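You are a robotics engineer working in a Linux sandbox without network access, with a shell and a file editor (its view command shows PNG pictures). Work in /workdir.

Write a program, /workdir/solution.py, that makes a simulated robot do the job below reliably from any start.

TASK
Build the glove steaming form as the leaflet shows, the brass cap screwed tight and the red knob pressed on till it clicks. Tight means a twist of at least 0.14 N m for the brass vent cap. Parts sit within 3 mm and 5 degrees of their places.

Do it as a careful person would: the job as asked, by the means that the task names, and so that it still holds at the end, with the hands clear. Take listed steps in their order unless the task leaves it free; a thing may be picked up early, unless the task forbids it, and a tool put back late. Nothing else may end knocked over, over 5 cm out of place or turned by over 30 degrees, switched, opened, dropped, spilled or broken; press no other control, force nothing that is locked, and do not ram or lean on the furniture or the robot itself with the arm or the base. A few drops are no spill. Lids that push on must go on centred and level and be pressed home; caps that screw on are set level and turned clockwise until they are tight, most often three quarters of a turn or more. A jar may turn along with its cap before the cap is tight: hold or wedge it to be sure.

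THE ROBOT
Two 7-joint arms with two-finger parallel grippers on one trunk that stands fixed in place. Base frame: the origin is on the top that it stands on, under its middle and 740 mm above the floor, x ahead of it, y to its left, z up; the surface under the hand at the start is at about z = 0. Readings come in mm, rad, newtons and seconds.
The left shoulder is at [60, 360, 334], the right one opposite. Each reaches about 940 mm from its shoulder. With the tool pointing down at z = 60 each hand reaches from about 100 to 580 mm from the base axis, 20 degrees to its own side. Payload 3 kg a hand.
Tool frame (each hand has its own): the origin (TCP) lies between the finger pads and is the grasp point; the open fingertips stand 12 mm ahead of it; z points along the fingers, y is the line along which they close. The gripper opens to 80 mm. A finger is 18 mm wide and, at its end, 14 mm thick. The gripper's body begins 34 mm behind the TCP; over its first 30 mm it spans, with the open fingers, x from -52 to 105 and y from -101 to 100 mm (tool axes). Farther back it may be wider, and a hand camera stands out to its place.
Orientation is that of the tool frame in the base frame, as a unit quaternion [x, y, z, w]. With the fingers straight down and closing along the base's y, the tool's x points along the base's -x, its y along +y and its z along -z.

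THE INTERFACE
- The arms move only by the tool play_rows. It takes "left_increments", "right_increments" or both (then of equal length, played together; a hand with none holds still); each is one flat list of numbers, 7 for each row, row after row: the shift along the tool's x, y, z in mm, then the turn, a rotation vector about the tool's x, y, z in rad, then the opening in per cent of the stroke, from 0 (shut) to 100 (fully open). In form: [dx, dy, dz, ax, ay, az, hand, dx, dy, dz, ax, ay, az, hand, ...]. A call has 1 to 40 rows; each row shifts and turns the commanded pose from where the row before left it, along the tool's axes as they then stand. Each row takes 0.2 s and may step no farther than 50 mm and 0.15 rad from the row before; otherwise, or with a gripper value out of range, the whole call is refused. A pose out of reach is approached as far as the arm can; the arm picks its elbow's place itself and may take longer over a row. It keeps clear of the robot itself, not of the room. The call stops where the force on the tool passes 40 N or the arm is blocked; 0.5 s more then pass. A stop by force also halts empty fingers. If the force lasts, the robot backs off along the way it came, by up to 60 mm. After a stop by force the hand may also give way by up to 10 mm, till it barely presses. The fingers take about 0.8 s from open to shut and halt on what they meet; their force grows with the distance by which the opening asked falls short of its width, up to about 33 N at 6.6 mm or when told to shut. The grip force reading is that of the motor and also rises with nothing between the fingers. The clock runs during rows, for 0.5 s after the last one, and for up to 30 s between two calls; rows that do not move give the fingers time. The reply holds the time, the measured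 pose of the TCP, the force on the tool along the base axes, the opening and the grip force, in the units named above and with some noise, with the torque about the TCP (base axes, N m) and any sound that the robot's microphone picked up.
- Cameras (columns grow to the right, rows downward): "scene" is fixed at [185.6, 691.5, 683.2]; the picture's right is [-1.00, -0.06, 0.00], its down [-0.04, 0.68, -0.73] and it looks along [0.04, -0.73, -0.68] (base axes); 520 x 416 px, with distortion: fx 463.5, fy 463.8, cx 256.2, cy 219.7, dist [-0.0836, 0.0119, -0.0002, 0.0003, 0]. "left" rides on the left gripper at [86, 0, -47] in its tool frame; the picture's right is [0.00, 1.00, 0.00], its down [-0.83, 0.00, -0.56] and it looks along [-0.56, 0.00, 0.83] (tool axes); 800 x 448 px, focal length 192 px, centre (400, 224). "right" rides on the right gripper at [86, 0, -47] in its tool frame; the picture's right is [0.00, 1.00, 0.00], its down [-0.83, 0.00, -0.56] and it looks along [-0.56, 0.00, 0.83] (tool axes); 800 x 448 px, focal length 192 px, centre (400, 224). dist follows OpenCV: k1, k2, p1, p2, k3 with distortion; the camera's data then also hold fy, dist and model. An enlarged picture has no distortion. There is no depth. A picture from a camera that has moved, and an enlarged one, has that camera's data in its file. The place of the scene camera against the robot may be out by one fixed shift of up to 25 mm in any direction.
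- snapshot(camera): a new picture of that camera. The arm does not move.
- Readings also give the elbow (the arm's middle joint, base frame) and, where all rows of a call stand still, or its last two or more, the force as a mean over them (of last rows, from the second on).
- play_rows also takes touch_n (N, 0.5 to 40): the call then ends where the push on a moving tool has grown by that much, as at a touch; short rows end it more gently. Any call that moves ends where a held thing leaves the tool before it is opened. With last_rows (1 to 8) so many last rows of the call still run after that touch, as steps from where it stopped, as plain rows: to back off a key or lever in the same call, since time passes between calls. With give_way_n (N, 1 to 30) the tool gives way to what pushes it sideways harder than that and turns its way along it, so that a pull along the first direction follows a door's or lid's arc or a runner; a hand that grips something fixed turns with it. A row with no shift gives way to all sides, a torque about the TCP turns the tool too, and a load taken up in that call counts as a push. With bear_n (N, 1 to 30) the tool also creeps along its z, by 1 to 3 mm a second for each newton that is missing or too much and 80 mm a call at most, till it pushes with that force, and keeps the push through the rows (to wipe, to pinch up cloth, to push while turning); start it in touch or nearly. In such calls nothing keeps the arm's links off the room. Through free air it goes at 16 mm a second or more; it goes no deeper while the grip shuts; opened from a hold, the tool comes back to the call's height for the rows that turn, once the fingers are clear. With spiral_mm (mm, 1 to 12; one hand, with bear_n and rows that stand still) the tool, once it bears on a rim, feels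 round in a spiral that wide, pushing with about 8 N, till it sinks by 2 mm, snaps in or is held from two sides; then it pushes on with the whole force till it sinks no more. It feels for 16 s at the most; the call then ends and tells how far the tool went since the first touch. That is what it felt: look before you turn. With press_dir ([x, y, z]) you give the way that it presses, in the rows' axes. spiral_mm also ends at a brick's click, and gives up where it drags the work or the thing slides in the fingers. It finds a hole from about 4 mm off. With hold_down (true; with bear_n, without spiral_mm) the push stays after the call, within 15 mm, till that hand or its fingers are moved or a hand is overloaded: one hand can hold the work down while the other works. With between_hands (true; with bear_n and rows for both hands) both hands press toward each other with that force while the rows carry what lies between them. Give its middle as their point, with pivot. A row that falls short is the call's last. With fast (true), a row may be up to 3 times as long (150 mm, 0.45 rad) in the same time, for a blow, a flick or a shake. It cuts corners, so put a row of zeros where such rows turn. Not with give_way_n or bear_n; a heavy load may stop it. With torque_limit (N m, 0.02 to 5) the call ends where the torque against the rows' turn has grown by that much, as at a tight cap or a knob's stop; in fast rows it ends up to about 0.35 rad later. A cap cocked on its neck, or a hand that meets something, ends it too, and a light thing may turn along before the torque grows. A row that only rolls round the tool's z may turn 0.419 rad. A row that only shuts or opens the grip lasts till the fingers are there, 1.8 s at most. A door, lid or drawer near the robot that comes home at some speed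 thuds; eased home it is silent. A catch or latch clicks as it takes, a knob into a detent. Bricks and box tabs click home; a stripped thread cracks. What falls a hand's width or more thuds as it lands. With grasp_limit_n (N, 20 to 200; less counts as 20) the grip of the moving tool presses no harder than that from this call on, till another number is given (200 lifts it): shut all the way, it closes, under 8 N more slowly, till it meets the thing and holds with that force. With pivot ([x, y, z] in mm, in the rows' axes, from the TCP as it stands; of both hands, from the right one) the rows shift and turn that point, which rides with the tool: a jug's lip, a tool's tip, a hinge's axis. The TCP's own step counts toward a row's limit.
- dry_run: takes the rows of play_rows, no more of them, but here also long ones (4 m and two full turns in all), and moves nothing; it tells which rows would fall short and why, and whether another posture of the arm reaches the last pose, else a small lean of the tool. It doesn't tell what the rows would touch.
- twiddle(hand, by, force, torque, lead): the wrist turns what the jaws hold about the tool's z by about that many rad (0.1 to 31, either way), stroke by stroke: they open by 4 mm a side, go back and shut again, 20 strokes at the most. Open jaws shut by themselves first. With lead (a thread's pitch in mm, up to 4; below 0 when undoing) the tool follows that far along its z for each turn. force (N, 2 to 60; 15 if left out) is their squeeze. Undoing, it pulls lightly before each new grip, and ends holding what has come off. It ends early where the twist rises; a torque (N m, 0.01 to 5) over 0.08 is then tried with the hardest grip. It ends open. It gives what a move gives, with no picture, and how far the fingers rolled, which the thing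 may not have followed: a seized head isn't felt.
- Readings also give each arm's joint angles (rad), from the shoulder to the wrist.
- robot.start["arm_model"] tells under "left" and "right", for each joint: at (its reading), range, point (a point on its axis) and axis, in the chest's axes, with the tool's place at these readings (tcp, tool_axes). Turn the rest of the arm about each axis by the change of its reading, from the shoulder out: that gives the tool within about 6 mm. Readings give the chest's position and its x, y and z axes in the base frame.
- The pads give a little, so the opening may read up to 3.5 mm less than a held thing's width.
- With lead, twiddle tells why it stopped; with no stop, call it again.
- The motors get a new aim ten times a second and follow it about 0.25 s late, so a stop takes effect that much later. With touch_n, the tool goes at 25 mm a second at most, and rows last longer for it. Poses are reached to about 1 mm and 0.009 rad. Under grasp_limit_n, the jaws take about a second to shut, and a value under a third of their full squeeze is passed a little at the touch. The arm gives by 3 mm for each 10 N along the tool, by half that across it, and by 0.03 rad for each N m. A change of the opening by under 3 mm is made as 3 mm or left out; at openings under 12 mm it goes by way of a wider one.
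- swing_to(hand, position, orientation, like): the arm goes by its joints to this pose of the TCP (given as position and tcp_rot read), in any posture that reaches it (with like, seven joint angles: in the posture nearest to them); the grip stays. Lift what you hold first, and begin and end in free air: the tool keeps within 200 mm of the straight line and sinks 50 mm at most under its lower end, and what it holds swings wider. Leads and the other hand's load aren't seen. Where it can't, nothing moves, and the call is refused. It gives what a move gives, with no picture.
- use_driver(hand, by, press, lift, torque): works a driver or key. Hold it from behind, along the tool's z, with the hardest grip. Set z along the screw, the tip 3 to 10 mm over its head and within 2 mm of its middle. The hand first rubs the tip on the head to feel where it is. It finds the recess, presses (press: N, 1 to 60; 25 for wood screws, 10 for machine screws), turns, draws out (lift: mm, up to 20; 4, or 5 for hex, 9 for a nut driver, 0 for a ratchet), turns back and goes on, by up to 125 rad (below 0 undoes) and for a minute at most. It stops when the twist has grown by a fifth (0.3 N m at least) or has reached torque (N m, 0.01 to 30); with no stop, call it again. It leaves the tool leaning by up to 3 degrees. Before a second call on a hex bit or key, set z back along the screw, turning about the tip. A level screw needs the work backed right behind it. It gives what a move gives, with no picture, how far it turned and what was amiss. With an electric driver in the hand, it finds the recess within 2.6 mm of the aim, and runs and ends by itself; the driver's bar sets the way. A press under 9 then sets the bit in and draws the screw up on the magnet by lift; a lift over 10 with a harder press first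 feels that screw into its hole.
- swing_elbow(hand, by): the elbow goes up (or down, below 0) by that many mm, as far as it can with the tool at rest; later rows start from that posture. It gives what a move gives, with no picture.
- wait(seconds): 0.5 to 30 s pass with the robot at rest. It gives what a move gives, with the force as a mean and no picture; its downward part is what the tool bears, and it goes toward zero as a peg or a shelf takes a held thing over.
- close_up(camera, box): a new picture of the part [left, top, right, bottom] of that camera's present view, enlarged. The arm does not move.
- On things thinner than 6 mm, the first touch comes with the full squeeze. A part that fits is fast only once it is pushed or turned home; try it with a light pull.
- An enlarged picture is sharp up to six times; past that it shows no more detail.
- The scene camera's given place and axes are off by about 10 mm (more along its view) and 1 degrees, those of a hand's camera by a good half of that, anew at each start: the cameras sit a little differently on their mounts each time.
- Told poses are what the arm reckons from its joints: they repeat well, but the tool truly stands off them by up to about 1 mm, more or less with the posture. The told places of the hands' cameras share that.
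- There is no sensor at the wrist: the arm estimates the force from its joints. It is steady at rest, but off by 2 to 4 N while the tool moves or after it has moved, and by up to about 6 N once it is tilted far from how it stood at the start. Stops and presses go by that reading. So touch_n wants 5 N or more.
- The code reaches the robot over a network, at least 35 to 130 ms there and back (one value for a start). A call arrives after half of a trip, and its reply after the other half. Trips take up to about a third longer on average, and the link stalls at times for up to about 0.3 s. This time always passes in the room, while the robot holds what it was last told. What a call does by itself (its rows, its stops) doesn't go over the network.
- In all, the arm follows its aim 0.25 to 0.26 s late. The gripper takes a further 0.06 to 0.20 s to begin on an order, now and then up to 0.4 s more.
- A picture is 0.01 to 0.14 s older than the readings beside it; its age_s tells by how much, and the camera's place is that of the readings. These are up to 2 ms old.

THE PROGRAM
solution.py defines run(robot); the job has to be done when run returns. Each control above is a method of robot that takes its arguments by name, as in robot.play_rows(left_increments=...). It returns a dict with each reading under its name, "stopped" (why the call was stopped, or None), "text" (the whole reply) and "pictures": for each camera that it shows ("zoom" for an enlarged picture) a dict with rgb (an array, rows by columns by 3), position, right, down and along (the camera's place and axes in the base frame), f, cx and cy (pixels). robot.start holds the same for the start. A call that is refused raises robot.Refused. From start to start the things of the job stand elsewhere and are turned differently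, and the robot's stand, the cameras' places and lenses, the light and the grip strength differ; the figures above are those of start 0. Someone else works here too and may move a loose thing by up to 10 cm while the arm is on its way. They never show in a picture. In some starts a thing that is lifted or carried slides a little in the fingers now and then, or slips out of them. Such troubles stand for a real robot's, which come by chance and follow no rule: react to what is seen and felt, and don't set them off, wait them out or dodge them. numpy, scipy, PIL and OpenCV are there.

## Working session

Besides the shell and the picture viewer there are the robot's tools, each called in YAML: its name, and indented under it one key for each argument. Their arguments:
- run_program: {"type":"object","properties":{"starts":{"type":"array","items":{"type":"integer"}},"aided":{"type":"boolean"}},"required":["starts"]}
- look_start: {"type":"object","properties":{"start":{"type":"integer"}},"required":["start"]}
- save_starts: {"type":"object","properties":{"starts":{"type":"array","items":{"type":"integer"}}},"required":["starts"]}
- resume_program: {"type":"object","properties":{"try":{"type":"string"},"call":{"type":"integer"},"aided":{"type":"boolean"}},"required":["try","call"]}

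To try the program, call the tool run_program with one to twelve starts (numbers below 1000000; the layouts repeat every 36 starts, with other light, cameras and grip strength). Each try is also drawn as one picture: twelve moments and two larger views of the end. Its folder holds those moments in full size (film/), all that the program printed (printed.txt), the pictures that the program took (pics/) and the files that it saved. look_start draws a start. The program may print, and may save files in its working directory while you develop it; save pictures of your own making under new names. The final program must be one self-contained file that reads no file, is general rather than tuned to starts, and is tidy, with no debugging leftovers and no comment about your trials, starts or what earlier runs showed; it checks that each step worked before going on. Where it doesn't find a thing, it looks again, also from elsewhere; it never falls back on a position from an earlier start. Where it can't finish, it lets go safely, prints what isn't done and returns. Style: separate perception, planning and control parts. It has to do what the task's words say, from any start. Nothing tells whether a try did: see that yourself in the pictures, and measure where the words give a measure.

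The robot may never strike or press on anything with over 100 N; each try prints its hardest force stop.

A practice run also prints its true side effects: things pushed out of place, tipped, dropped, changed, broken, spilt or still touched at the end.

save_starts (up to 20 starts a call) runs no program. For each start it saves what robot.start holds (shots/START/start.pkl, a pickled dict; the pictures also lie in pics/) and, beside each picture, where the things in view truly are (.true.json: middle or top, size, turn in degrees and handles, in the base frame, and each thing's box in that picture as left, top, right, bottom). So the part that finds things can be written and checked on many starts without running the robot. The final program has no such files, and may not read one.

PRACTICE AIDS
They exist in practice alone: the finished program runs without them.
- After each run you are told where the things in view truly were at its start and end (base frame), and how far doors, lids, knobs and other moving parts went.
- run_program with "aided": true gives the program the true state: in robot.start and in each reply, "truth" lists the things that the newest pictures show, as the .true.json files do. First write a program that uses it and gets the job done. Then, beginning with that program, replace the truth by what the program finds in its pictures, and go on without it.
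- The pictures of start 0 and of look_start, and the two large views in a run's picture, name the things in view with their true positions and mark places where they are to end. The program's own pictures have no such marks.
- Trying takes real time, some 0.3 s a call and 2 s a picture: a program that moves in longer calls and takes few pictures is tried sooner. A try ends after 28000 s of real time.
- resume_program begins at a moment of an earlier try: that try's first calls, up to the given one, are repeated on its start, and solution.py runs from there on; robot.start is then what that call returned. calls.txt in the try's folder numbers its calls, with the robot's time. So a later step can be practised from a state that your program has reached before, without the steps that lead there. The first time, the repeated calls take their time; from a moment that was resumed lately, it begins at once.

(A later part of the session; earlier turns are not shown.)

```bash
cd /workdir; cat src/f_kinematics.py src/g_room.py
```

```text
# =============================================================================
# Planning: kinematics
# =============================================================================

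# Spheres (link, x, y, z, radius) that cover an arm stretched straight up, from its shoulder.
ARM_SPHERES = np.array(
    [(1, 0, y, 0, 60) for y in (-75, -25, 25, 75)]
    + [(2, 0, -30, 70, 60), (2, 0, 30, 70, 60), (2, 0, 0, 125, 62), (2, 0, 0, 175, 60)]
    + [(3, 0, 0, 220, 60), (3, 30, 0, 265, 64)] + [(3, 82, y, 316, 58) for y in (-55, 0, 55)]
    + [(4, 25, 0, 370, 66), (4, 0, 0, 420, 60)]
    + [(5, 0, 0, 475, 60)] + [(5, 0, y, z, r) for s in (-1, 1) for y, z, r in
                              ((s * 35, 525, 50), (s * 70, 580, 42), (s * 82, 635, 42), (s * 72, 700, 56))]
    + [(6, 0, 0, 700, 58), (6, -45, 0, 690, 56), (6, -88, 0, 662, 48), (6, -88, 0, 700, 48),
       (6, -88, 0, 738, 48), (7, -88, 0, 775, 48)], float)


class Kinematics:
    """Forward and inverse kinematics of one arm, built from the robot's own arm model."""

    def __init__(self, start, hand):
        model = start["arm_model"][hand]
        chest = pose(start["chest position"], np.transpose(start["chest axes"]))
        self.limits = np.array(model["range"])
        self.points, self.axes = carry(chest, model["point"]), unit(model["axis"]) @ chest[:3, :3].T
        self.tool = chest @ pose(model["tcp"], Rotation.from_matrix(np.transpose(model["tool_axes"])).as_matrix())
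        links = self.links(-np.array(model["at"]))
        self.points = np.array([carry(f, p) for f, p in zip(links, self.points)])
        self.axes = np.array([f[:3, :3] @ a for f, a in zip(links, self.axes)])
        self.tool = links[6] @ self.tool
        self.shoulder, self.wrist = self.points[1], self.points[5]
        self.side = np.sign(self.shoulder[1])

    def joint(self, index, angle):
        rotation = turn(self.axes[index], angle)
        return pose(self.points[index] - rotation @ self.points[index], rotation)

    def links(self, joints):
        """How each of the seven links has moved from the stretched posture."""
        frames = [self.joint(0, joints[..., 0])]
        for index in range(1, 7):
            frames.append(frames[-1] @ self.joint(index, joints[..., index]))
        return np.stack(frames, -3)

    def forward(self, joints):
        return self.links(np.asarray(joints, float))[..., 6, :, :] @ self.tool

    def spheres(self, links):
        """Centres of the arm's spheres for the link poses."""
        frames = links[..., ARM_SPHERES[:, 0].astype(int) - 1, :3, :]
        centres = np.c_[ARM_SPHERES[:, 1:4] + self.shoulder, np.ones(len(ARM_SPHERES))]
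        return (frames @ centres[..., None])[..., 0]

    def slack(self, joints):
        """Distance of the nearest joint from its end."""
        return np.minimum(joints - self.limits[:, 0], self.limits[:, 1] - joints).min(-1)

    def postures(self, targets, count=44):
        """All postures for each tool pose, over a range of the last joint; NaN where there is none."""
        last = np.linspace(*self.limits[6], count + 2)[1:-1]
        moved = (targets @ inverse(self.tool))[:, None] @ self.joint(6, -last)
        reach = np.linalg.norm(carry(moved, self.wrist) - self.shoulder, axis=-1)
        upper, fore = self.shoulder - self.points[3], self.wrist - self.points[3]
        a, b = np.linalg.norm(upper), np.linalg.norm(fore)
        with np.errstate(invalid="ignore"):
            elbow = self._angle(3, fore, upper) % (2 * np.pi) - np.arccos((a * a + b * b - reach ** 2) / (2 * a * b))
            before = carry(self.joint(3, -elbow), self.shoulder) - self.wrist
            after = carry(inverse(moved), self.shoulder) - self.wrist
            found = []
            for sign in (1, -1):
                roll, bend = self._two_turns(4, 5, after, before, sign)
                outer = turn(self.axes[3], elbow) @ turn(self.axes[4], roll) @ turn(self.axes[5], bend)
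                inner = moved[..., :3, :3] @ np.swapaxes(outer, -1, -2)
                for lean in (1, -1):
                    first, second = self._two_turns(0, 1, self.axes[2], inner @ self.axes[2], lean)
                    rest = np.swapaxes(turn(self.axes[0], first) @ turn(self.axes[1], second), -1, -2) @ inner
                    third = self._angle(2, self.axes[1], rest @ self.axes[1])
                    found.append(np.stack([first, second, third, elbow, roll, bend, last + 0 * elbow], -1))
        return np.concatenate(found, 1)

    def _angle(self, index, start, end):
        """The turn of a joint that takes one direction to another."""
        axis = self.axes[index]
        return np.arctan2(np.cross(start, end) @ axis, np.sum(start * end, -1) - (start @ axis) * (end @ axis))

    def _two_turns(self, outer, inner, start, end, sign):
        """The turns of two joints with square, crossing axes that take one vector to another."""
        u, v = end @ self.axes[outer], start @ self.axes[inner] + 0 * end[..., 0]
        w = sign * np.sqrt(np.sum(end * end, -1) - u * u - v * v)
        middle = np.stack([u, v, w], -1) @ [self.axes[outer], self.axes[inner], np.cross(self.axes[outer], self.axes[inner])]
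        return self._angle(outer, middle, end), self._angle(inner, start + 0 * end, middle)

    def follow(self, joints, targets, rounds=6):
        """The postures that reach the tool poses with the least joint motion; NaN where they do not."""
        joints = np.array(joints, float)
        for _ in range(rounds):
            links = self.links(joints)
            tool = links[:, 6] @ self.tool
            error = np.c_[(targets[:, :3, 3] - tool[:, :3, 3]) / 300,
                          0.5 * np.cross(tool[:, :3, :3], targets[:, :3, :3], axis=1).sum(2)]
            axes = np.einsum("njab,jb->nja", links[..., :3, :3], self.axes)
            points = np.einsum("njab,jb->nja", links[..., :3, :3], self.points) + links[..., :3, 3]
            jacobian = np.concatenate([np.cross(axes, tool[:, None, :3, 3] - points) / 300, axes], 2)
            square = np.swapaxes(jacobian, 1, 2) @ jacobian + 2e-4 * np.eye(6)
            joints += np.clip(jacobian @ np.linalg.solve(square, error[..., None]), -0.4, 0.4)[..., 0]
        joints[~(np.linalg.norm(error, axis=1) < 3e-3)] = np.nan
        return joints



# =============================================================================
# Planning: clearance and ways for one arm
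# =============================================================================

# The table, its far rim and the camera pole; and how far the robot keeps its hands from the feet of its arms.
FIXTURES = solid((0, 0, -500), (4000, 4000, 1000)) + solid((1200, 0, 250), (1000, 4000, 500)) + POLE
ARM_KEEP_OUT = [part for y in (-355, 355) for part in rod(61, y, 0, 390, 198)]

# Spheres (x, y, z, radius) that cover the gripper's body and camera, in the tool's frame.
BODY_SPHERES = np.array(
    [(x, y, -41, 7) for x in (-13, 13) for y in np.linspace(-94, 94, 15)]
    + [(0, y, -56, 22) for y in np.linspace(-80, 80, 9)] + [(0, y, -80, 31) for y in np.linspace(-70, 70, 7)]
    + [(x, y, -93, 12) for x in (-14, 14) for y in (-89, 89)]
    + [(x, y, z, 8) for x in (-44, -32) for y in (-8, 8) for z in (-53, -73)]
    + [(91.7, y, -65.3, 17) for y in (-4, 4)] + [(70, 0, -78, 14), (52, 0, -86, 14), (35, 0, -94, 14)]
    + [(0, 0, -128, 45)] + [(-k, side * k, -130, 26) for k in (30, 50) for side in (-1, 1)], float)
JAW_SPHERES = np.array([(x, y, z, 4.5) for x in (-4.3, 4.3) for y in (4.5, 10) for z in (-1.5, 7.5)]
                       + [(x * side, y, z, r) for side in (-1, 1) for x, y, z, r in
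                          ((4.5, 14.5, -10, 5.5), (5, 19.5, -18.5, 5.5), (4, 19.5, -28, 7))])
NO_LOAD = np.zeros((0, 4))
FAR = 40.0          # a clearance beyond which more does not count


def jaw_spheres(opening):
    spheres = JAW_SPHERES + (0, opening / 2, 0, 0)
    return np.vstack([spheres, spheres * (1, -1, 1, 1)])


def load_spheres(shape, frame):
    """Spheres that outline a part held at a pose in the tool's frame."""
    edges = shape.edges[::max(1, len(shape.edges) // 30)]
    return np.c_[carry(frame, edges[:, :3]), edges[:, 6] + 1]


def arm_solids(arm, joints):
    """An arm with its gripper, as something for the other arm to keep well clear of."""
    links = arm.links(joints)
    tool = links[6] @ arm.tool
    solids = [part for centre, radius in zip(arm.spheres(links), ARM_SPHERES[:, 4] + 25)
              for part in solid(centre, [2 * radius] * 3, radius, radius)]
    return solids + placed(tool, solid((0, 0, -70), (110, 204, 160), 20) + solid((70, 0, -75), (80, 30, 56)))


def gap(solids, centres, radii):
    if not len(radii):
        return np.full(centres.shape[:-2], FAR)
    return np.minimum((distance(solids, centres, FAR + radii.max()) - radii).min(-1), FAR)


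def crowding(clearance, wanted):
    """A cost that rises as a clearance shrinks, and is infinite once it is gone."""
    with np.errstate(invalid="ignore"):
        return np.where(clearance > 0, np.clip(1 - clearance / wanted, 0, 1) ** 2, np.inf)


class Room:
    """The free space of one arm among the given solids."""

    def __init__(self, arm, solids):
        self.arm, self.solids = arm, FIXTURES + solids

    def jaw_gap(self, tools, opening, load=NO_LOAD, more=()):
        spheres = np.vstack([jaw_spheres(opening), load])
        return gap(self.solids + ARM_FEET + list(more), carry(tools, spheres[:, :3]), spheres[:, 3])

    def body_gap(self, tools, more=()):
        centres = carry(tools, BODY_SPHERES[:, :3])
        return gap(self.solids + ARM_FEET + ARM_KEEP_OUT + list(more), centres, BODY_SPHERES[:, 3])

    def arm_gap(self, joints):
        """Clearance of the arm's links from the room, and of its far end from its own upper arm."""
        links = self.arm.links(joints)
        centres, radii = self.arm.spheres(links), ARM_SPHERES[:, 4]
        outer = np.r_[4:len(radii)]
        room = np.minimum(gap(self.solids, centres[..., outer, :], radii[outer]),
                          gap(ARM_FEET, centres[..., 15:, :], radii[15:]))
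        large = BODY_SPHERES[BODY_SPHERES[:, 3] > 15]
        far = np.concatenate([centres[..., -6:, :], carry(links[..., 6, :, :] @ self.arm.tool, large[:, :3])], -2)
        apart = np.linalg.norm(far[..., :, None, :] - centres[..., None, :9, :], axis=-1)
        own = (apart - np.r_[radii[-6:], large[:, 3]][:, None] - radii[:9]).min((-1, -2))
        return np.minimum(room, own)

    def blindness(self, eyes, point):
        """A cost for camera places that are too close to something, or from which a point is hidden."""
        rays = point + (eyes[:, None] - point) * np.linspace(0.1, 1, 16)[:, None]
        gaps = distance(self.solids, rays, FAR)
        return 2.0 * (gaps.min(1) < 1) + 6 * np.clip(1 - gaps[:, -1] / FAR, 0, 1) ** 2

    def strain(self, joints):
        """A cost for postures near a joint's end, stretched out or twisted."""
        slack = np.minimum(joints - self.arm.limits[:, 0], self.arm.limits[:, 1] - joints)
        cost = (3 * crowding(slack - 0.08, 0.45).sum(-1) + 3 * crowding(joints[..., 3] - 0.6, 0.4)
                + np.clip(joints[..., 0] - 1.0, 0, 0.2) * 3 + 0.15 * (np.abs(joints[..., 2]) + np.abs(joints[..., 4])))
        return np.nan_to_num(cost, nan=np.inf, posinf=np.inf)

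    def reach(self, tools, moves=(), near=None):
        """For each tool pose the cost of its best posture and that posture, such that the arm can
        go on from there through the moves (each a stack of tool poses, one for each of the first)."""
        joints = self.arm.postures(tools)
        cost = self.strain(joints)
        if near is not None:
            cost += 0.04 * np.nan_to_num(np.abs(joints - near).sum(-1))
        cost[cost > np.sort(cost, 1)[:, [29]]] = np.inf
        able = np.isfinite(cost)
        cost[able] += 2 * crowding(self.arm_gap(joints[able]) - 8, 30)
        order = np.argsort(cost, 1)[:, :5]
        joints, cost = np.take_along_axis(joints, order[..., None], 1), np.take_along_axis(cost, order, 1)
        rows, columns = np.nonzero(np.isfinite(cost))
        moved, worst = joints[rows, columns], np.zeros(len(rows))
        for targets in moves if len(rows) else ():
            before, moved = moved, self.arm.follow(moved, targets[rows])
            lost = ~(np.abs(moved - before).max(1) < 1.2)
            moved[lost] = before[lost]
            worst = np.maximum(worst, self.strain(moved) + 2 * crowding(self.arm_gap(moved) - 8, 30))
            worst[lost] = np.inf
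        cost[rows, columns] = np.maximum(cost[rows, columns], worst) + 0.1 * cost[rows, columns]
        best = cost.argmin(1)
        return cost.min(1), joints[np.arange(len(tools)), best]

    def swing_gap(self, joints, opening, load):
        tools = self.arm.forward(joints)
        return np.minimum(np.minimum(self.jaw_gap(tools, opening, load), self.body_gap(tools)), self.arm_gap(joints))

    def route(self, start, goal, opening, load=NO_LOAD):
        """Postures that lead from one posture to another, as clear of everything as can be; None if there are none."""
        for clearance, rounds in ((22.0, 16), (13.0, 30), (7.0, 60)):
            way = Router(self, np.array([start, goal]), opening, load, clearance).way(rounds)
            if way:
                return [stop for first, last in zip(way, way[1:]) for stop in self._split(first, last)]
        return None

    def _split(self, first, last):
        """A swing, halved until each piece keeps near its straight line."""
        shares = np.linspace(0, 1, 9)[:, None]
        places = self.arm.forward(first + shares * (last - first))[:, :3, 3]
        bow = np.linalg.norm(places - places[0] - shares * (places[-1] - places[0]), axis=1).max()
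        if bow < 110 and places[:, 2].min() > places[[0, -1], 2].min() - 25:
            return [last]
        return self._split(first, (first + last) / 2) + self._split((first + last) / 2, last)


class Router:
    """Searches for swings between two postures that keep a clearance; near the ends they need only not get closer."""

    SWAY = np.array([310, 310, 220, 250, 125, 140, 60])     # about how far each joint moves the arm, for each rad

    def __init__(self, room, ends, opening, load, clearance):
        self.arm, self.ends, self.clearance = room.arm, ends, clearance
        self.gaps = lambda joints: room.swing_gap(joints, opening, load)
        self.end_gaps = self.gaps(ends)

    def lengths(self, firsts, lasts):
        return np.linalg.norm((firsts[:, None] - lasts) * self.SWAY, axis=2)

    def free(self, joints):
        eased = self.end_gaps - 1.5 + (self.clearance / 80) ** 2 * np.abs(joints[:, None] - self.ends) @ self.SWAY
        return self.gaps(joints) > np.minimum(eased.min(1), self.clearance)

    def advance(self, firsts, lasts):
        """For each swing, the share of it that is free."""
        counts = (np.abs(lasts - firsts) @ self.SWAY / (0.8 * self.clearance)).astype(int) + 2
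        free = self.free(np.vstack([np.linspace(first, last, count + 1)[1:] for first, last, count in zip(firsts, lasts, counts)]))
        return np.array([np.cumprod(part).mean() for part in np.split(free, np.cumsum(counts)[:-1])])

    def way(self, rounds):
        """Straight across or over raised stops if that will do, or else by exploring."""
        tools = self.arm.forward(self.ends)
        raised = [self.arm.follow(self.ends, shifted(tools, rise * Z), 10) for rise in (50, 110, 190, 280)]
        stops = np.vstack(raised + [(first + last) / 2 for first, last in raised])
        stops = stops[self.arm.slack(stops) > 0.05]
        stops = np.vstack([self.ends, stops[self.free(stops)]])
        way = self.shortest(stops)
        chain = [] if way else self.explore(rounds)
        if chain:
            halves = np.add(chain[:-1], chain[1:]) / 2
            way = self.shortest(np.vstack([stops, chain[1:-1], halves])) or chain
        return way

    def shortest(self, stops):
        """The shortest free way from the first stop to the second; a swing is checked only once a way needs it."""
        lengths, checked = self.lengths(stops, stops) + 90, set()
        for _ in range(80):
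            before, way = dijkstra(lengths, indices=1, return_predecessors=True)[1], [0]
            while before[way[-1]] >= 0:
                way.append(before[way[-1]])
            if way[-1] != 1:
                break
            new = np.array([pair for pair in zip(way, way[1:]) if pair not in checked], int).reshape(-1, 2)
            checked.update(map(tuple, new))
            blocked = new[self.advance(*stops[new.T]) < 1] if len(new) else new
            if not len(blocked):
                return list(stops[way])
            lengths[blocked[:, 0], blocked[:, 1]] = lengths[blocked[:, 1], blocked[:, 0]] = np.inf
        return None

    def explore(self, rounds):
        """Grow a tree of free swings from each end till the two meet; returns the stops along them."""
        random, trees = np.random.default_rng(0), [[[end]] for end in self.ends]
        for _ in range(rounds):
            side = int(len(trees[1]) < len(trees[0]))
            tips = np.array([branch[-1] for branch in trees[side]])
            aims = tips[random.integers(len(tips), size=40)] + random.normal(0, 1, (40, 7)) * random.choice((30, 70, 150), (40, 1)) / self.SWAY
            grown = self.grow(trees[side], np.clip(aims, *(self.arm.limits + (0.08, -0.08)).T))
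            grown = [branch for branch, _ in grown if branch][:6]
            met = self.grow(trees[1 - side], np.array([branch[-1] for branch in grown])) if grown else []
            for branch, (other, arrived) in zip(grown, met):
                if arrived:
                    return (branch + other[-2::-1])[::1 - 2 * side]
        return None

    def grow(self, tree, aims):
        """Extend the nearest branch toward each aim; returns each new branch and whether it arrived."""
        tips = np.array([branch[-1] for branch in tree])
        lengths = self.lengths(aims, tips)
        nearest = lengths.argmin(1)
        shares = self.advance(tips[nearest], aims)
        shares = np.where(shares < 1, 0.7 * shares, 1.0)
        branches = [tree[index] + [tips[index] + share * (aim - tips[index])] if share * length > 15 or share == 1 else None
                    for index, share, aim, length in zip(nearest, shares, aims, lengths.min(1))]
        tree += [branch for branch in branches if branch]
        return list(zip(branches, shares == 1))
```

```bash
cd /workdir; cat src/h_grasps.py
```

```text
# =============================================================================
# Planning: grips, and where to take and to set a part
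# =============================================================================

PAD_MIDDLE = 3.0            # how far the middle of the pads lies ahead of the TCP
FINGERTIP = 12.0            # how far the fingertips stand ahead of the TCP
HOVER = 60.0                # the height above a grip from which the hand goes straight down
SPINS = np.radians(np.arange(0, 360, 15))
TILTS = (0, 15, -15, 30, -30, 45, -45, 60, -60)
STROKES = np.radians((80, 55, 35))      # how far the wrist may turn the cap at a time
LEEWAY = 40.0, np.radians(22)           # how far the base or the rack may be shifted and turned to make room


class Grip:
    """A way to hold a part: the tool's pose in the part's frame, the width held, and how awkward it is.

    The fingers come down at the start pose. Where that differs, they slide or turn the part as they shut."""

    def __init__(self, tool, width, opening, cost=0.0, start=None):
        self.tool, self.width, self.opening, self.cost = tool, width, min(opening, 80.0), cost
        self.start = tool if start is None else start

    def at(self, tool):
        return Grip(tool, self.width, self.opening)


def grip_at(point, width, tilt, spin=0, cost=0.0, play=18.0, roll=0, aside=0.0, skew=0):
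    """The grip with the pads' middle at a point of the part. Angles are in degrees; a tilt above zero has the camera on top."""
    tilt, spin, roll, skew = np.radians((tilt, spin, roll, skew))
    pads = pose(point, turn(Z, spin) @ turn(Y, tilt) @ DOWN @ turn(Z, roll))
    tool, start = pads @ pose(-PAD_MIDDLE * Z), None
    if aside or skew:
        start = pose(point, turn(X, skew)) @ pose(np.negative(point)) @ tool @ pose(aside * Y)
        play += width / np.cos(skew) - width + 18 * abs(np.tan(skew)) + 2 * abs(aside)
    return Grip(tool, width, width + play, cost + (abs(tilt) * 4 / np.pi + 0.6) * (tilt != 0) + 0.2 * (tilt < 0), start)


def over_table(size, tilt):
    """How far from the axis of a lying round part the pads' middle must be for their corners to clear the table."""
    corner = 9 * (abs(np.sin(np.radians(tilt))) + abs(np.cos(np.radians(tilt))))
    return np.sign(tilt) * max(0.0, corner + 3 - size / 2)


def digit_grips(size, length, rest):
    if rest == "upright":
        grips = [grip_at((0, 0, length - depth), size, tilt, cost=cost) for depth, cost in ((26, 0), (17, 0.4))
                 for tilt in TILTS + (52, -52, 75, 90)]
        return grips + [grip_at((over_table(size, tilt), 0, length - 24), size, tilt, cost=2) for tilt in (37, 45, 60, 75, -52, -60)]
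    steep = (60, 75, 90, 110, 125, -60, -75, -90, -110, -125)
    ways = [(depth, tilt, {"cost": cost, "play": play}) for depth, cost, play in ((24, 0, 18), (17, 0.8, 10), (42, 1.5, 10))
            for tilt in (37, 45, -52) + steep]
    ways += [(depth, tilt, {"cost": 3, "play": 7, "aside": aside}) for depth in (24, 40, 15) for aside in (-20, 20) for tilt in steep]
    ways += [(depth, tilt, {"cost": 2 + skew / 15, "play": 7, "skew": side * skew})
             for depth, skew in ((18, 22), (29, 22), (29, 35), (30, 45)) for side in (-1, 1) for tilt in steep]
    grips = [grip_at((over_table(size, tilt), 0, length - depth), size, tilt, **options) for depth, tilt, options in ways]
    return grips + [grip_at((over_table(size, tilt), 0, length / 2), length, tilt, cost=5, roll=90) for tilt in (90, -90) if length < 72]


def disc_grips(size, height, rest):
    low = height / 2 + 3.5
    if rest == "lying":
        return [grip_at((over_table(size, tilt), 0, low + 1), size, tilt) for tilt in (37, 45, 55, 75, 90, -45, -55, -75, -90)]
    if rest == "upside down":
        return [grip_at((0, 0, height - 15), size, tilt) for tilt in (135, 143, 127, -135, -143, -127)]
    grips = [grip_at((0, 0, low + rise), size, tilt, cost=rise / 3) for rise in (0, 2.5, 5, 7)
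             for tilt in TILTS + (37, -37, 53) if rise < 3 or abs(tilt) > 20]
    return grips + [grip_at((0, 0, low + rise), size, tilt, cost=2 + rise / 3, play=8, aside=side * (36 - size / 2))
                    for rise, tilts in ((1, (0, 15)), (4, (30, 45, 50, -22, -30)), (6.5, (50, 55, -30))) for tilt in tilts for side in (-1, 1)]


def cuff_grips(rest):
    if rest == "upright":
        grips = [grip_at((x, 0, 40.5), 32, tilt, spin, cost) for x, cost in ((0, 0), (-12, 2), (12, 2))
                 for tilt in TILTS for spin in (0, 180)]
        return grips + [grip_at((0, 0, 40.5), 64, tilt, spin, 2.5) for tilt in TILTS for spin in (90, 270)]
    height, tilts = (12, (125, 135, 145)) if rest == "upside down" else (29, (37, 45, 60, 75, 90))
    return [grip_at((0, 0, height), 66, side * tilt, spin) for tilt in tilts for side in (1, -1) for spin in (90, 270)]


def palm_grips(rest):
    if rest == "upright":
        return [grip_at((x, 0, z), 24, tilt, spin, cost) for x, z, cost in ((-4, 66, 0), (-22, 66, 1), (16, 66, 1), (-4, 75, 1))
                for tilt in TILTS for spin in (0, 180)]
    if rest in ("lying", "upside down"):
        height, tilts = (62, (37, 45, 60, 90)) if rest == "lying" else (24, (125, 135, 145))
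        return [grip_at((-24, 0, height), 24, side * tilt, spin) for tilt in tilts for side in (1, -1) for spin in (0, 180)]
    return []


def grips_for(kind, rest):
    if kind in DIGITS:
        return digit_grips(*DIGITS[kind], rest)
    if kind in DISCS:
        return disc_grips(DISCS[kind], SHAPES[kind].height, rest)
    return cuff_grips(rest) if kind == "cuff" else palm_grips(rest)


GRIPS = {(kind, rest): grips_for(kind, rest) for kind in RESTS for rest in RESTS[kind]}
GRIPS["base", "upright"] = [grip_at((-0.5, POST_ROW, 86), 39, tilt, spin) for tilt in TILTS for spin in (90, 270)]
GRIPS["rack", "upright"] = [grip_at((x, 0, 16), 50, tilt, spin, abs(x) / 100) for x in (-105, -45, 0, 45, 105)
                            for tilt in (0, 30, -30, 45, -45, 55, 65) for spin in (0, 180)]


def spun(thing, frame):
    """The poses that a part may have at a place: a round one may be turned at will."""
    return frame @ pose(rotation=turn(Z, SPINS)) if thing.round else frame[None]


class Station:
    """Where a hand works: the tool's pose, the part's pose, and the posture from which it comes down by the rise."""

    def __init__(self, cost=np.inf, tool=None, part=None, rise=0.0, joints=None):
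        self.cost, self.tool, self.part, self.rise, self.joints = cost, tool, part, rise, joints
        self.stroke = self.opening = 0.0            # for turning, and for pressing


def best_station(room, thing, frames, grip, rise, sight, near=None, path=()):
    """The best of a part's poses at which the hand can come down by the rise, shut or open, and go up again.

    sight gives a height above the station, and a point that the camera should see from there;
    path gives further poses for the tool to pass, in its own frame at the station."""
    tools = frames @ grip.start
    cost = np.where(tools[:, 2, 2] < 0.1, 0.0, np.inf)
    own = placed(frames[0], thing.shape.solids)
    onward = [tools @ step for step in path]
    lifts = [shifted(tools, height * Z) for height in np.linspace(0, rise, int(rise / 18) + 2)]
    for index, each in enumerate(lifts + onward):
        able = np.isfinite(cost)
        jaws = np.minimum(room.jaw_gap(each[able], grip.opening), room.jaw_gap(each[able], grip.width) + 1)
        body = room.body_gap(each[able], own if index < len(lifts) else ())
        cost[able] = np.maximum(cost[able], 1.5 * crowding(jaws - 0.7, 5) + 3 * crowding(body - 1.5, 10))
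        if np.isinf(cost).all():
            return Station()
    if grip.start is not grip.tool:
        load = load_spheres(thing.shape, inverse(grip.tool))
        cost += crowding(gap(room.solids[1:] + ARM_FEET, carry(tools, load[:, :3]), load[:, 3]) + 1, 5)
    able = np.flatnonzero(np.isfinite(cost))
    if not len(able):
        return Station()
    cost[able] += room.blindness(carry(tools[able], MOUNT[:3, 3]) + sight[0] * Z, sight[1])
    moves = [each[able] for each in [lifts[len(lifts) // 2], tools] + onward[2::3]]
    strain, joints = room.reach(lifts[-1][able], moves, near)
    best = np.argmin(cost[able] + strain)
    return Station(cost[able][best] + strain[best], tools[able][best], frames[able][best], rise, joints[best])


def pick_station(room, thing, grip, path=()):
    return best_station(room, thing, spun(thing, thing.frame), grip, HOVER, (HOVER, thing.middle), path=path)


def place_station(room, thing, grip, goal, near=None):
    held = Grip(grip.tool, grip.width, min(grip.width + 12, grip.opening))
    sight = (goal.travel + 4, goal.frame[:3, 3] + (goal.travel + 6) * Z)
    return best_station(room, thing, spun(thing, goal.frame), held, goal.travel + 35, sight, near)


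def screw_station(room, cap, near):
    """From where to turn the cap, and by how much at a time."""
    stations = []
    for stroke in STROKES:
        path = pose(rotation=turn(Z, np.linspace(0, stroke, 10)[1:]))
        station = best_station(room, cap, spun(cap, cap.frame), Grip(pose(15.5 * Z, DOWN), 28, 40), 45, (45, cap.middle), near, path)
        station.cost, station.stroke = station.cost + 2 / stroke, stroke
        stations.append(station)
    return min(stations, key=lambda station: station.cost)


def press_station(room, thing, near):
    """From where to press on the top of a part with the fingertips."""
    opening = 18.0 * (thing.kind == "cuff")         # astride the posts
    grip = Grip(pose((thing.shape.height + FINGERTIP) * Z, DOWN), opening, opening)
    station = best_station(room, thing, thing.frame @ pose(rotation=turn(Z, SPINS)), grip, 45, (45, thing.middle), near)
    station.opening = opening
    return station


def resting_places(room, thing, rest, spots, count=3):
    """Poses for a part that is to rest in a certain way, at the most open spots of the table."""
    room_at = np.minimum(*(distance(room.solids[1:] + ARM_FEET, spots + z * Z, 150.0) + z / 2 for z in (0, 50)))
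    merit = room_at - 0.08 * np.linalg.norm(spots - (320, 0, 15), axis=1)
    angles = [0.0] if thing.round and rest == "upright" else SPINS[::3]
    frames = []
    for _ in range(count):
        spot = spots[merit.argmax()]
        merit[np.linalg.norm(spots - spot, axis=1) < 110] = -np.inf
        frames += [pose((*spot[:2], 0), turn(Z, angle)) @ RESTS[thing.kind][rest] for angle in angles]
    return frames


def useful_rests(thing):
    """The ways of resting from which a part can be brought to the form, the best first."""
    if thing.kind in DIGITS:
        return ["lying"]
    return ["upright"] if thing.upright else [rest for rest in ("upright", "lying", "lying back") if rest in RESTS[thing.kind]]


class Goal:
    """Where a thing is to go, how deep it slides in there, and whether that is its place on the form."""

    def __init__(self, frame, travel=0.0, final=False):
        self.frame, self.travel, self.final = frame, travel, final


class Transfer:
    """One hand's plan to take a thing and set it at a goal."""

    def __init__(self, cost=np.inf, thing=None, hand=None, grip=None, pick=None, goal=None):
        self.cost, self.thing, self.hand, self.grip, self.pick, self.goal = cost, thing, hand, grip, pick, goal


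class Carrier:
    """Finds how the hands can move one thing through the given rooms."""

    def __init__(self, rooms, thing, spots, handicap, banned):
        self.rooms, self.thing, self.spots, self._picks = rooms, thing, spots, {}
        self.choices = sorted(((grip.cost + handicap[hand], hand, grip) for hand in rooms for grip in GRIPS[thing.kind, thing.rest]
                               if (hand, grip) not in banned), key=lambda choice: choice[0])

    def pick(self, hand, grip):
        if (hand, grip) not in self._picks:
            self._picks[hand, grip] = pick_station(self.rooms[hand], self.thing, grip)
        return self._picks[hand, grip]

    def direct(self, goal, limit=np.inf):
        """The cheapest transfer by either hand that costs less than the limit."""
        best = Transfer()
        for cost, hand, grip in self.choices:
            if cost + 0.3 < limit and cost + self.pick(hand, grip).cost < limit:
                pick = self.pick(hand, grip)
                cost += pick.cost + place_station(self.rooms[hand], self.thing, grip, goal, pick.joints).cost
                if cost < limit:
                    best, limit = Transfer(cost, self.thing, hand, grip, pick, goal), cost
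        return best

    def endings(self, goal, rest):
        """The hands and grips that can set the part at a goal once it rests in a certain way, the cheapest first."""
        choices = [(grip.cost + place_station(room, self.thing, grip, goal).cost, hand, grip)
                   for hand, room in self.rooms.items() for grip in GRIPS[self.thing.kind, rest] if grip.start is grip.tool]
        return sorted((choice for choice in choices if choice[0] < np.inf), key=lambda choice: choice[0])[:24]

    def cheapest_pick(self, choices, thing):
        best = np.inf
        for cost, hand, grip in choices:
            if cost + 0.3 < best:
                best = min(best, cost + pick_station(self.rooms[hand], thing, grip).cost)
        return best

    def hardship(self, goal):
        """How awkward it is at best to take the part, plus how awkward to set it."""
        taking = self.cheapest_pick(self.choices, self.thing)
        return taking if taking == np.inf else taking + (self.endings(goal, useful_rests(self.thing)[0]) + [(np.inf,)])[0][0]

    def places(self, rest):
        return resting_places(self.rooms[HANDS[0]], self.thing, rest, self.spots)

    def aside(self):
        """A transfer to any free spot."""
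        best = Transfer(14.0)
        for frame in self.places(useful_rests(self.thing)[0])[::1 if self.thing.kind in DISCS else 3]:
            best = min(best, self.direct(Goal(frame), best.cost), key=lambda plan: plan.cost)
        return best

    def toward(self, goal):
        """The transfer to a goal; or where that is awkward, to a free spot from which it is easier."""
        best = self.direct(goal)
        total = best.cost
        for rest in useful_rests(self.thing) if total > 8 and any(each.cost < np.inf for each in self._picks.values()) else ():
            endings = self.endings(goal, rest)
            onward = [(self.cheapest_pick(endings, Thing(self.thing.kind, frame)) + 3, frame) for frame in self.places(rest)]
            for second, frame in sorted(onward, key=lambda pair: pair[0]):
                first = self.direct(Goal(frame), 2 * (total - second - 0.3)) if second < total else Transfer()
                if first.hand:
                    best, total = first, first.cost / 2 + second
        return best

    def drag(self, frame):
        """The cheapest way to drag the thing over the table to a pose."""
        best, way = Transfer(), between(self.thing.frame, frame, np.linspace(0, 1, 7)[1:])
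        for cost, hand, grip in self.choices:
            if cost + self.pick(hand, grip).cost < best.cost:
                pick = pick_station(self.rooms[hand], self.thing, grip, inverse(self.thing.frame @ grip.tool) @ way @ grip.tool)
                best = min(best, Transfer(cost + pick.cost, self.thing, hand, grip, pick, Goal(frame)), key=lambda plan: plan.cost)
        return best


class Planner:
    """Decides what to move next, so that a part gets to its place."""

    def __init__(self, world, arms):
        self.world, self.arms = world, arms
        self.parks = {hand: Room(arm, []).reach(pose([(200, arm.side * 700, 420)], turn(Z, arm.side * 1.1) @ DOWN))[1][0]
                      for hand, arm in arms.items()}
        self.parked = {hand: arm_solids(arms[other], self.parks[other]) for hand, other in (HANDS, HANDS[::-1])}
        self.banned, self.dragged, self.favourite = set(), set(), HANDS[0]

    def room(self, hand, *without):
        """A hand's free space once the other one is out of the way."""
        return Room(self.arms[hand], self.world.solids(*without) + self.parked[hand])

    def carrier(self, thing, *gone):
        handicap = {hand: 0.7 * (hand != self.favourite) + sum(banned == hand for banned, _ in self.banned) for hand in HANDS}
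        return Carrier({hand: self.room(hand, thing, *gone) for hand in HANDS}, thing, self.world.spots, handicap, self.banned)

    def goal(self, seat, travel):
        return Goal(self.world.base.frame @ pose(seat), travel, True)

    def viewpoint(self, hand, x, y):
        """The posture with a hand's camera high over a place, looking at the table's middle strip."""
        pitch = np.arcsin(-MOUNT[0, 2]) - np.arctan2(370 - x, 470)
        tools = pose((x, y, 470), turn(Z, np.radians([0, -15, 15])) @ turn(Y, pitch) @ DOWN) @ pose(-MOUNT[:3, 3])
        costs, joints = self.room(hand).reach(tools)
        return joints[np.argmin(costs + (0, 1, 1))]

    def put_down(self, hand, part, grip, near, goal=None):
        """The station at which a held part can be set on the table: at a goal, or else anywhere."""
        room, rests = self.room(hand), useful_rests(part) + ["lying"] * (not part.upright)
        goals = [goal] * bool(goal) + [Goal(frame) for rest in rests for frame in resting_places(room, part, rest, self.world.spots)]
        best = Station()
        for goal in goals:
            if best.cost > 6:
                best = min(best, place_station(room, part, grip, goal, near), key=lambda station: station.cost)
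        return best

    def plan(self, part, seat, travel):
        """The next transfer: of the part itself, or else of something that stands in its way."""
        def hardship(*gone):
            return self.carrier(part, *gone).hardship(self.goal(seat, travel))

        plan = self.carrier(part).toward(self.goal(seat, travel))
        if plan.cost < 10:
            return plan
        bound = hardship() - 1.5
        for blockers in self.blockers(part):
            cost = hardship(*blockers) + 1.5 * len(blockers) if bound > 6 else np.inf
            other = self.carrier(blockers[0]).aside() if cost < bound else Transfer()
            if other.hand:
                plan, bound = other, cost
        for thing in [thing for thing in self.world.loose if thing.kind == "rack"] + [self.world.base] * (len(self.world.mounted) < 4):
            if bound > 12 and (thing is self.world.base or hardship(thing, *self.world.riders(thing)) < bound - 4):
                drag = self.make_room(thing, hardship)
                if drag.cost < bound:
                    plan, bound = drag, drag.cost
        return plan

    def blockers(self, part):
        """Groups of parts that may be in the way to a part, each in the order in which to clear it."""
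        near = sorted((thing for thing in self.world.loose if thing.kind in RESTS and thing is not part),
                      key=lambda thing: np.linalg.norm(thing.middle - part.middle))
        return [[near[index] for index in group] for group in ([0], [1], [2], [0, 1], [0, 2], [0, 1, 2], [0, 1, 2, 3])
                if group[-1] < len(near)]

    def make_room(self, thing, hardship):
        """A small drag of the base or the rack, after which a part is easier to handle; each is dragged once at most."""
        riders, home = self.world.riders(thing), thing.frame
        others, carrier = self.world.solids(thing, *riders) + POLE + ARM_FEET, self.carrier(thing, *riders)
        carrier.thing = Thing(thing.kind, home, self.world.laden(thing, riders))
        frames = [shifted(home, LEEWAY[0] * turn(Z, way) @ X) @ pose(rotation=turn(Z, LEEWAY[1] * spin))
                  for way in SPINS[::3] for spin in (0, -1, 1) if thing.kind not in self.dragged]
        gaps = [distance(others, carry(between(home, frame, (0.5, 1)), thing.shape.edges[:, :3]), FAR).min() for frame in frames]
        best = Transfer()
        for index in np.argsort(gaps)[::-1]:
            drag = carrier.drag(frames[index]) if gaps[index] > 6 and best.cost > 9 else Transfer()
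            if drag.hand:
                self.world.move(thing, frames[index])
                drag.thing, drag.cost = thing, 3 + drag.cost / 2 + hardship()
                self.world.move(thing, home)
                best = min(best, drag, key=lambda plan: plan.cost)
        return best
```

```bash
cd /workdir; cat src/i_control.py
```

```text
# =============================================================================
# Control: one arm
# =============================================================================

DETAIL = 4.5                # pixels for each mm, at most, in a close look


class Trouble(Exception):
    """A step that did not work."""


class Lost(Trouble):
    """A thing that is not where it was last seen."""


class Hand:
    """The readings, moves and camera of one arm."""

    def __init__(self, robot, name):
        self.robot, self.name, self.mount = robot, name, MOUNT
        self.arm = Kinematics(robot.start, name)
        self.part = self.grip = None                    # what the hand holds, and how
        self.tries = 0                                  # how often it has tried to mount the part with this grip
        self.own_view = None                            # the camera's picture of the open fingers
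        self._note(robot.start)
        self.order = min(100.0, self.width / 0.8)       # the opening last asked for, in per cent

    def _note(self, reply):
        self.tool = pose(reply[self.name + "_position"], Rotation.from_quat(reply[self.name + "_tcp_rot"]).as_matrix())
        self.joints = np.array(reply[self.name + "_joint angles"])
        self.width = reply[self.name + "_grip_width"]
        self.twist = reply[self.name + "_torque"][2]
        self.stopped, self.heard = reply.get("stopped"), str(reply.get("heard", ""))
        return not self.stopped

    @property
    def held(self):
        """The pose of the part in the hand."""
        return self.tool @ inverse(self.grip.tool)

    @property
    def has_part(self):
        """Whether the opening still fits the part that was taken."""
        return -4.5 < self.width - self.grip.width < 3

    @property
    def load(self):
        return load_spheres(self.part.shape, inverse(self.grip.tool)) if self.part else NO_LOAD

    @property
    def jaws(self):
        return placed(self.tool, jaw_solids(self.width))

    @property
    def holding(self):
        """The solids of the part in the hand."""
        return placed(self.held, self.part.shape.solids) if self.part else []

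    def _flat(self, steps):
        return {self.name + "_increments": [float(value) for step in steps for value in (*step, self.order)]}

    def play(self, steps, **options):
        """Play rows; False if they were stopped."""
        return all(self._note(self.robot.play_rows(**self._flat(steps[first:first + 40]), **options))
                   for first in range(0, len(steps), 40))

    def _steps(self, targets, pace, spin=0.12):
        steps, here = [], self.tool
        for target in targets:
            whole = difference(here, target)
            count = int(max(np.linalg.norm(whole[:3]) / pace, np.linalg.norm(whole[3:5]) / 0.08, abs(whole[5]) / spin)) + 1
            for there in between(here, target, np.arange(1, count + 1) / count):
                steps.append(difference(here, there))
                here = there
        return steps

    def try_move(self, *targets, pace=25.0, spin=0.12, **options):
        """Go along straight lines through the tool poses, by so many mm a row; False if the move was stopped."""
        return self.play(self._steps(targets, pace, spin), **options)

    def move(self, *targets, **options):
        if not self.try_move(*targets, **options):
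            raise Trouble(f"the {self.name} hand was stopped: {self.stopped}")

    def settle(self, target):
        """Go to a tool pose as exactly as the arm can."""
        for _ in range(3):
            self.move(target, pace=15.0)
            if np.linalg.norm(difference(self.tool, target) * (1, 1, 1, 50, 50, 50)) < 0.4:
                break

    def rise(self, height, **options):
        self.move(shifted(self.tool, (0, 0, height)), **options)

    def twiddle(self, angle):
        """One clockwise stroke on a cap; False if it met the twist of a tight one."""
        free = self._note(self.robot.twiddle(hand=self.name, by=float(angle), force=15, torque=0.2, lead=1.5))
        self.order = self.width / 0.8
        return free

    def bear(self, force, **options):
        """Press straight down with a force."""
        return self.play([np.zeros(6)] * 8, bear_n=force, press_dir=(-self.tool[2, :3]).tolist(), **options)

    def can_reach(self, *targets):
        return "every row is in reach" in self.robot.dry_run(**self._flat(self._steps(targets, 20.0)))["text"]

    def open_to(self, width, **options):
        self.order = float(np.clip(width / 0.8, 0, 100))
        self.play([np.zeros(6)], **options)

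    def shut(self, force=200):
        self.open_to(0, grasp_limit_n=force)

    def swing(self, joints, halvings=2):
        """Go to a posture. Where the robot refuses the swing, go half way first, and the last piece by rows."""
        tool = self.arm.forward(joints)
        try:
            if not self._note(self.robot.swing_to(hand=self.name, position=tool[:3, 3].tolist(), like=joints.tolist(),
                                                  orientation=Rotation.from_matrix(tool[:3, :3]).as_quat().tolist())):
                raise Trouble(f"the {self.name} arm was stopped: {self.stopped}")
        except self.robot.Refused:
            if halvings:
                self.swing((self.joints + joints) / 2, halvings - 1)
                self.swing(joints, halvings - 1)
            else:
                self.move(*self.arm.forward(np.linspace(self.joints, joints, 5)[1:]))

    def wait(self, seconds=0.5):
        self._note(self.robot.wait(seconds=seconds))

    def _shot(self, left, top, zoom):
        width, height = WIDTH / zoom, HEIGHT / zoom
        left, top = float(np.clip(left, 0, WIDTH - width)), float(np.clip(top, 0, HEIGHT - height))
        return self.robot.close_up(camera=self.name, box=[left, top, left + width, top + height])["pictures"]["zoom"]

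    def overview(self):
        """Four enlarged pictures of what lies beyond the fingers, joined into one."""
        zoom = 3.5
        shots = [[self._shot(WIDTH / 2 + column * WIDTH / zoom, 52 + row * HEIGHT / zoom, zoom) for column in (-1, 0)]
                 for row in (0, 1)]
        rgb = join(*(join(left["rgb"], right["rgb"], 1) for left, right in shots), 0)
        return Picture({**shots[0][0], "rgb": rgb}, self.tool[:3, 3], self.mount, self.jaws + self.holding)

    def look(self, points, border, near=()):
        """An enlarged picture of these points, with at least so many mm around them."""
        local = carry(inverse(self.tool @ self.mount), np.atleast_2d(points))
        depth = np.maximum(local[:, 2:], 30.0)
        pixels, around = local[:, :2] / depth * FOCAL + (WIDTH / 2, HEIGHT / 2), border * FOCAL / depth
        low, high = np.maximum((pixels - around).min(0), 0), np.minimum((pixels + around).max(0), (WIDTH, HEIGHT))
        zoom = np.clip(min(*(WIDTH, HEIGHT) / np.maximum(high - low, 1), DETAIL * depth.mean() / FOCAL), 1.0, 6.0)
        return Picture(self._shot(*(low + high - np.array((WIDTH, HEIGHT)) / zoom) / 2, zoom), self.tool[:3, 3], self.mount, near)

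    def calibrate(self):
        """Find the camera's true place on the tool; False if the fingers did not show clearly."""
        self.own_view = Picture(self._shot(210, 235, 2.1), self.tool[:3, 3], MOUNT)
        found = find_mount(self.own_view, self.width)
        self.mount = inverse(found.frame) @ self.own_view.frame
        return found.share > 0.75
```

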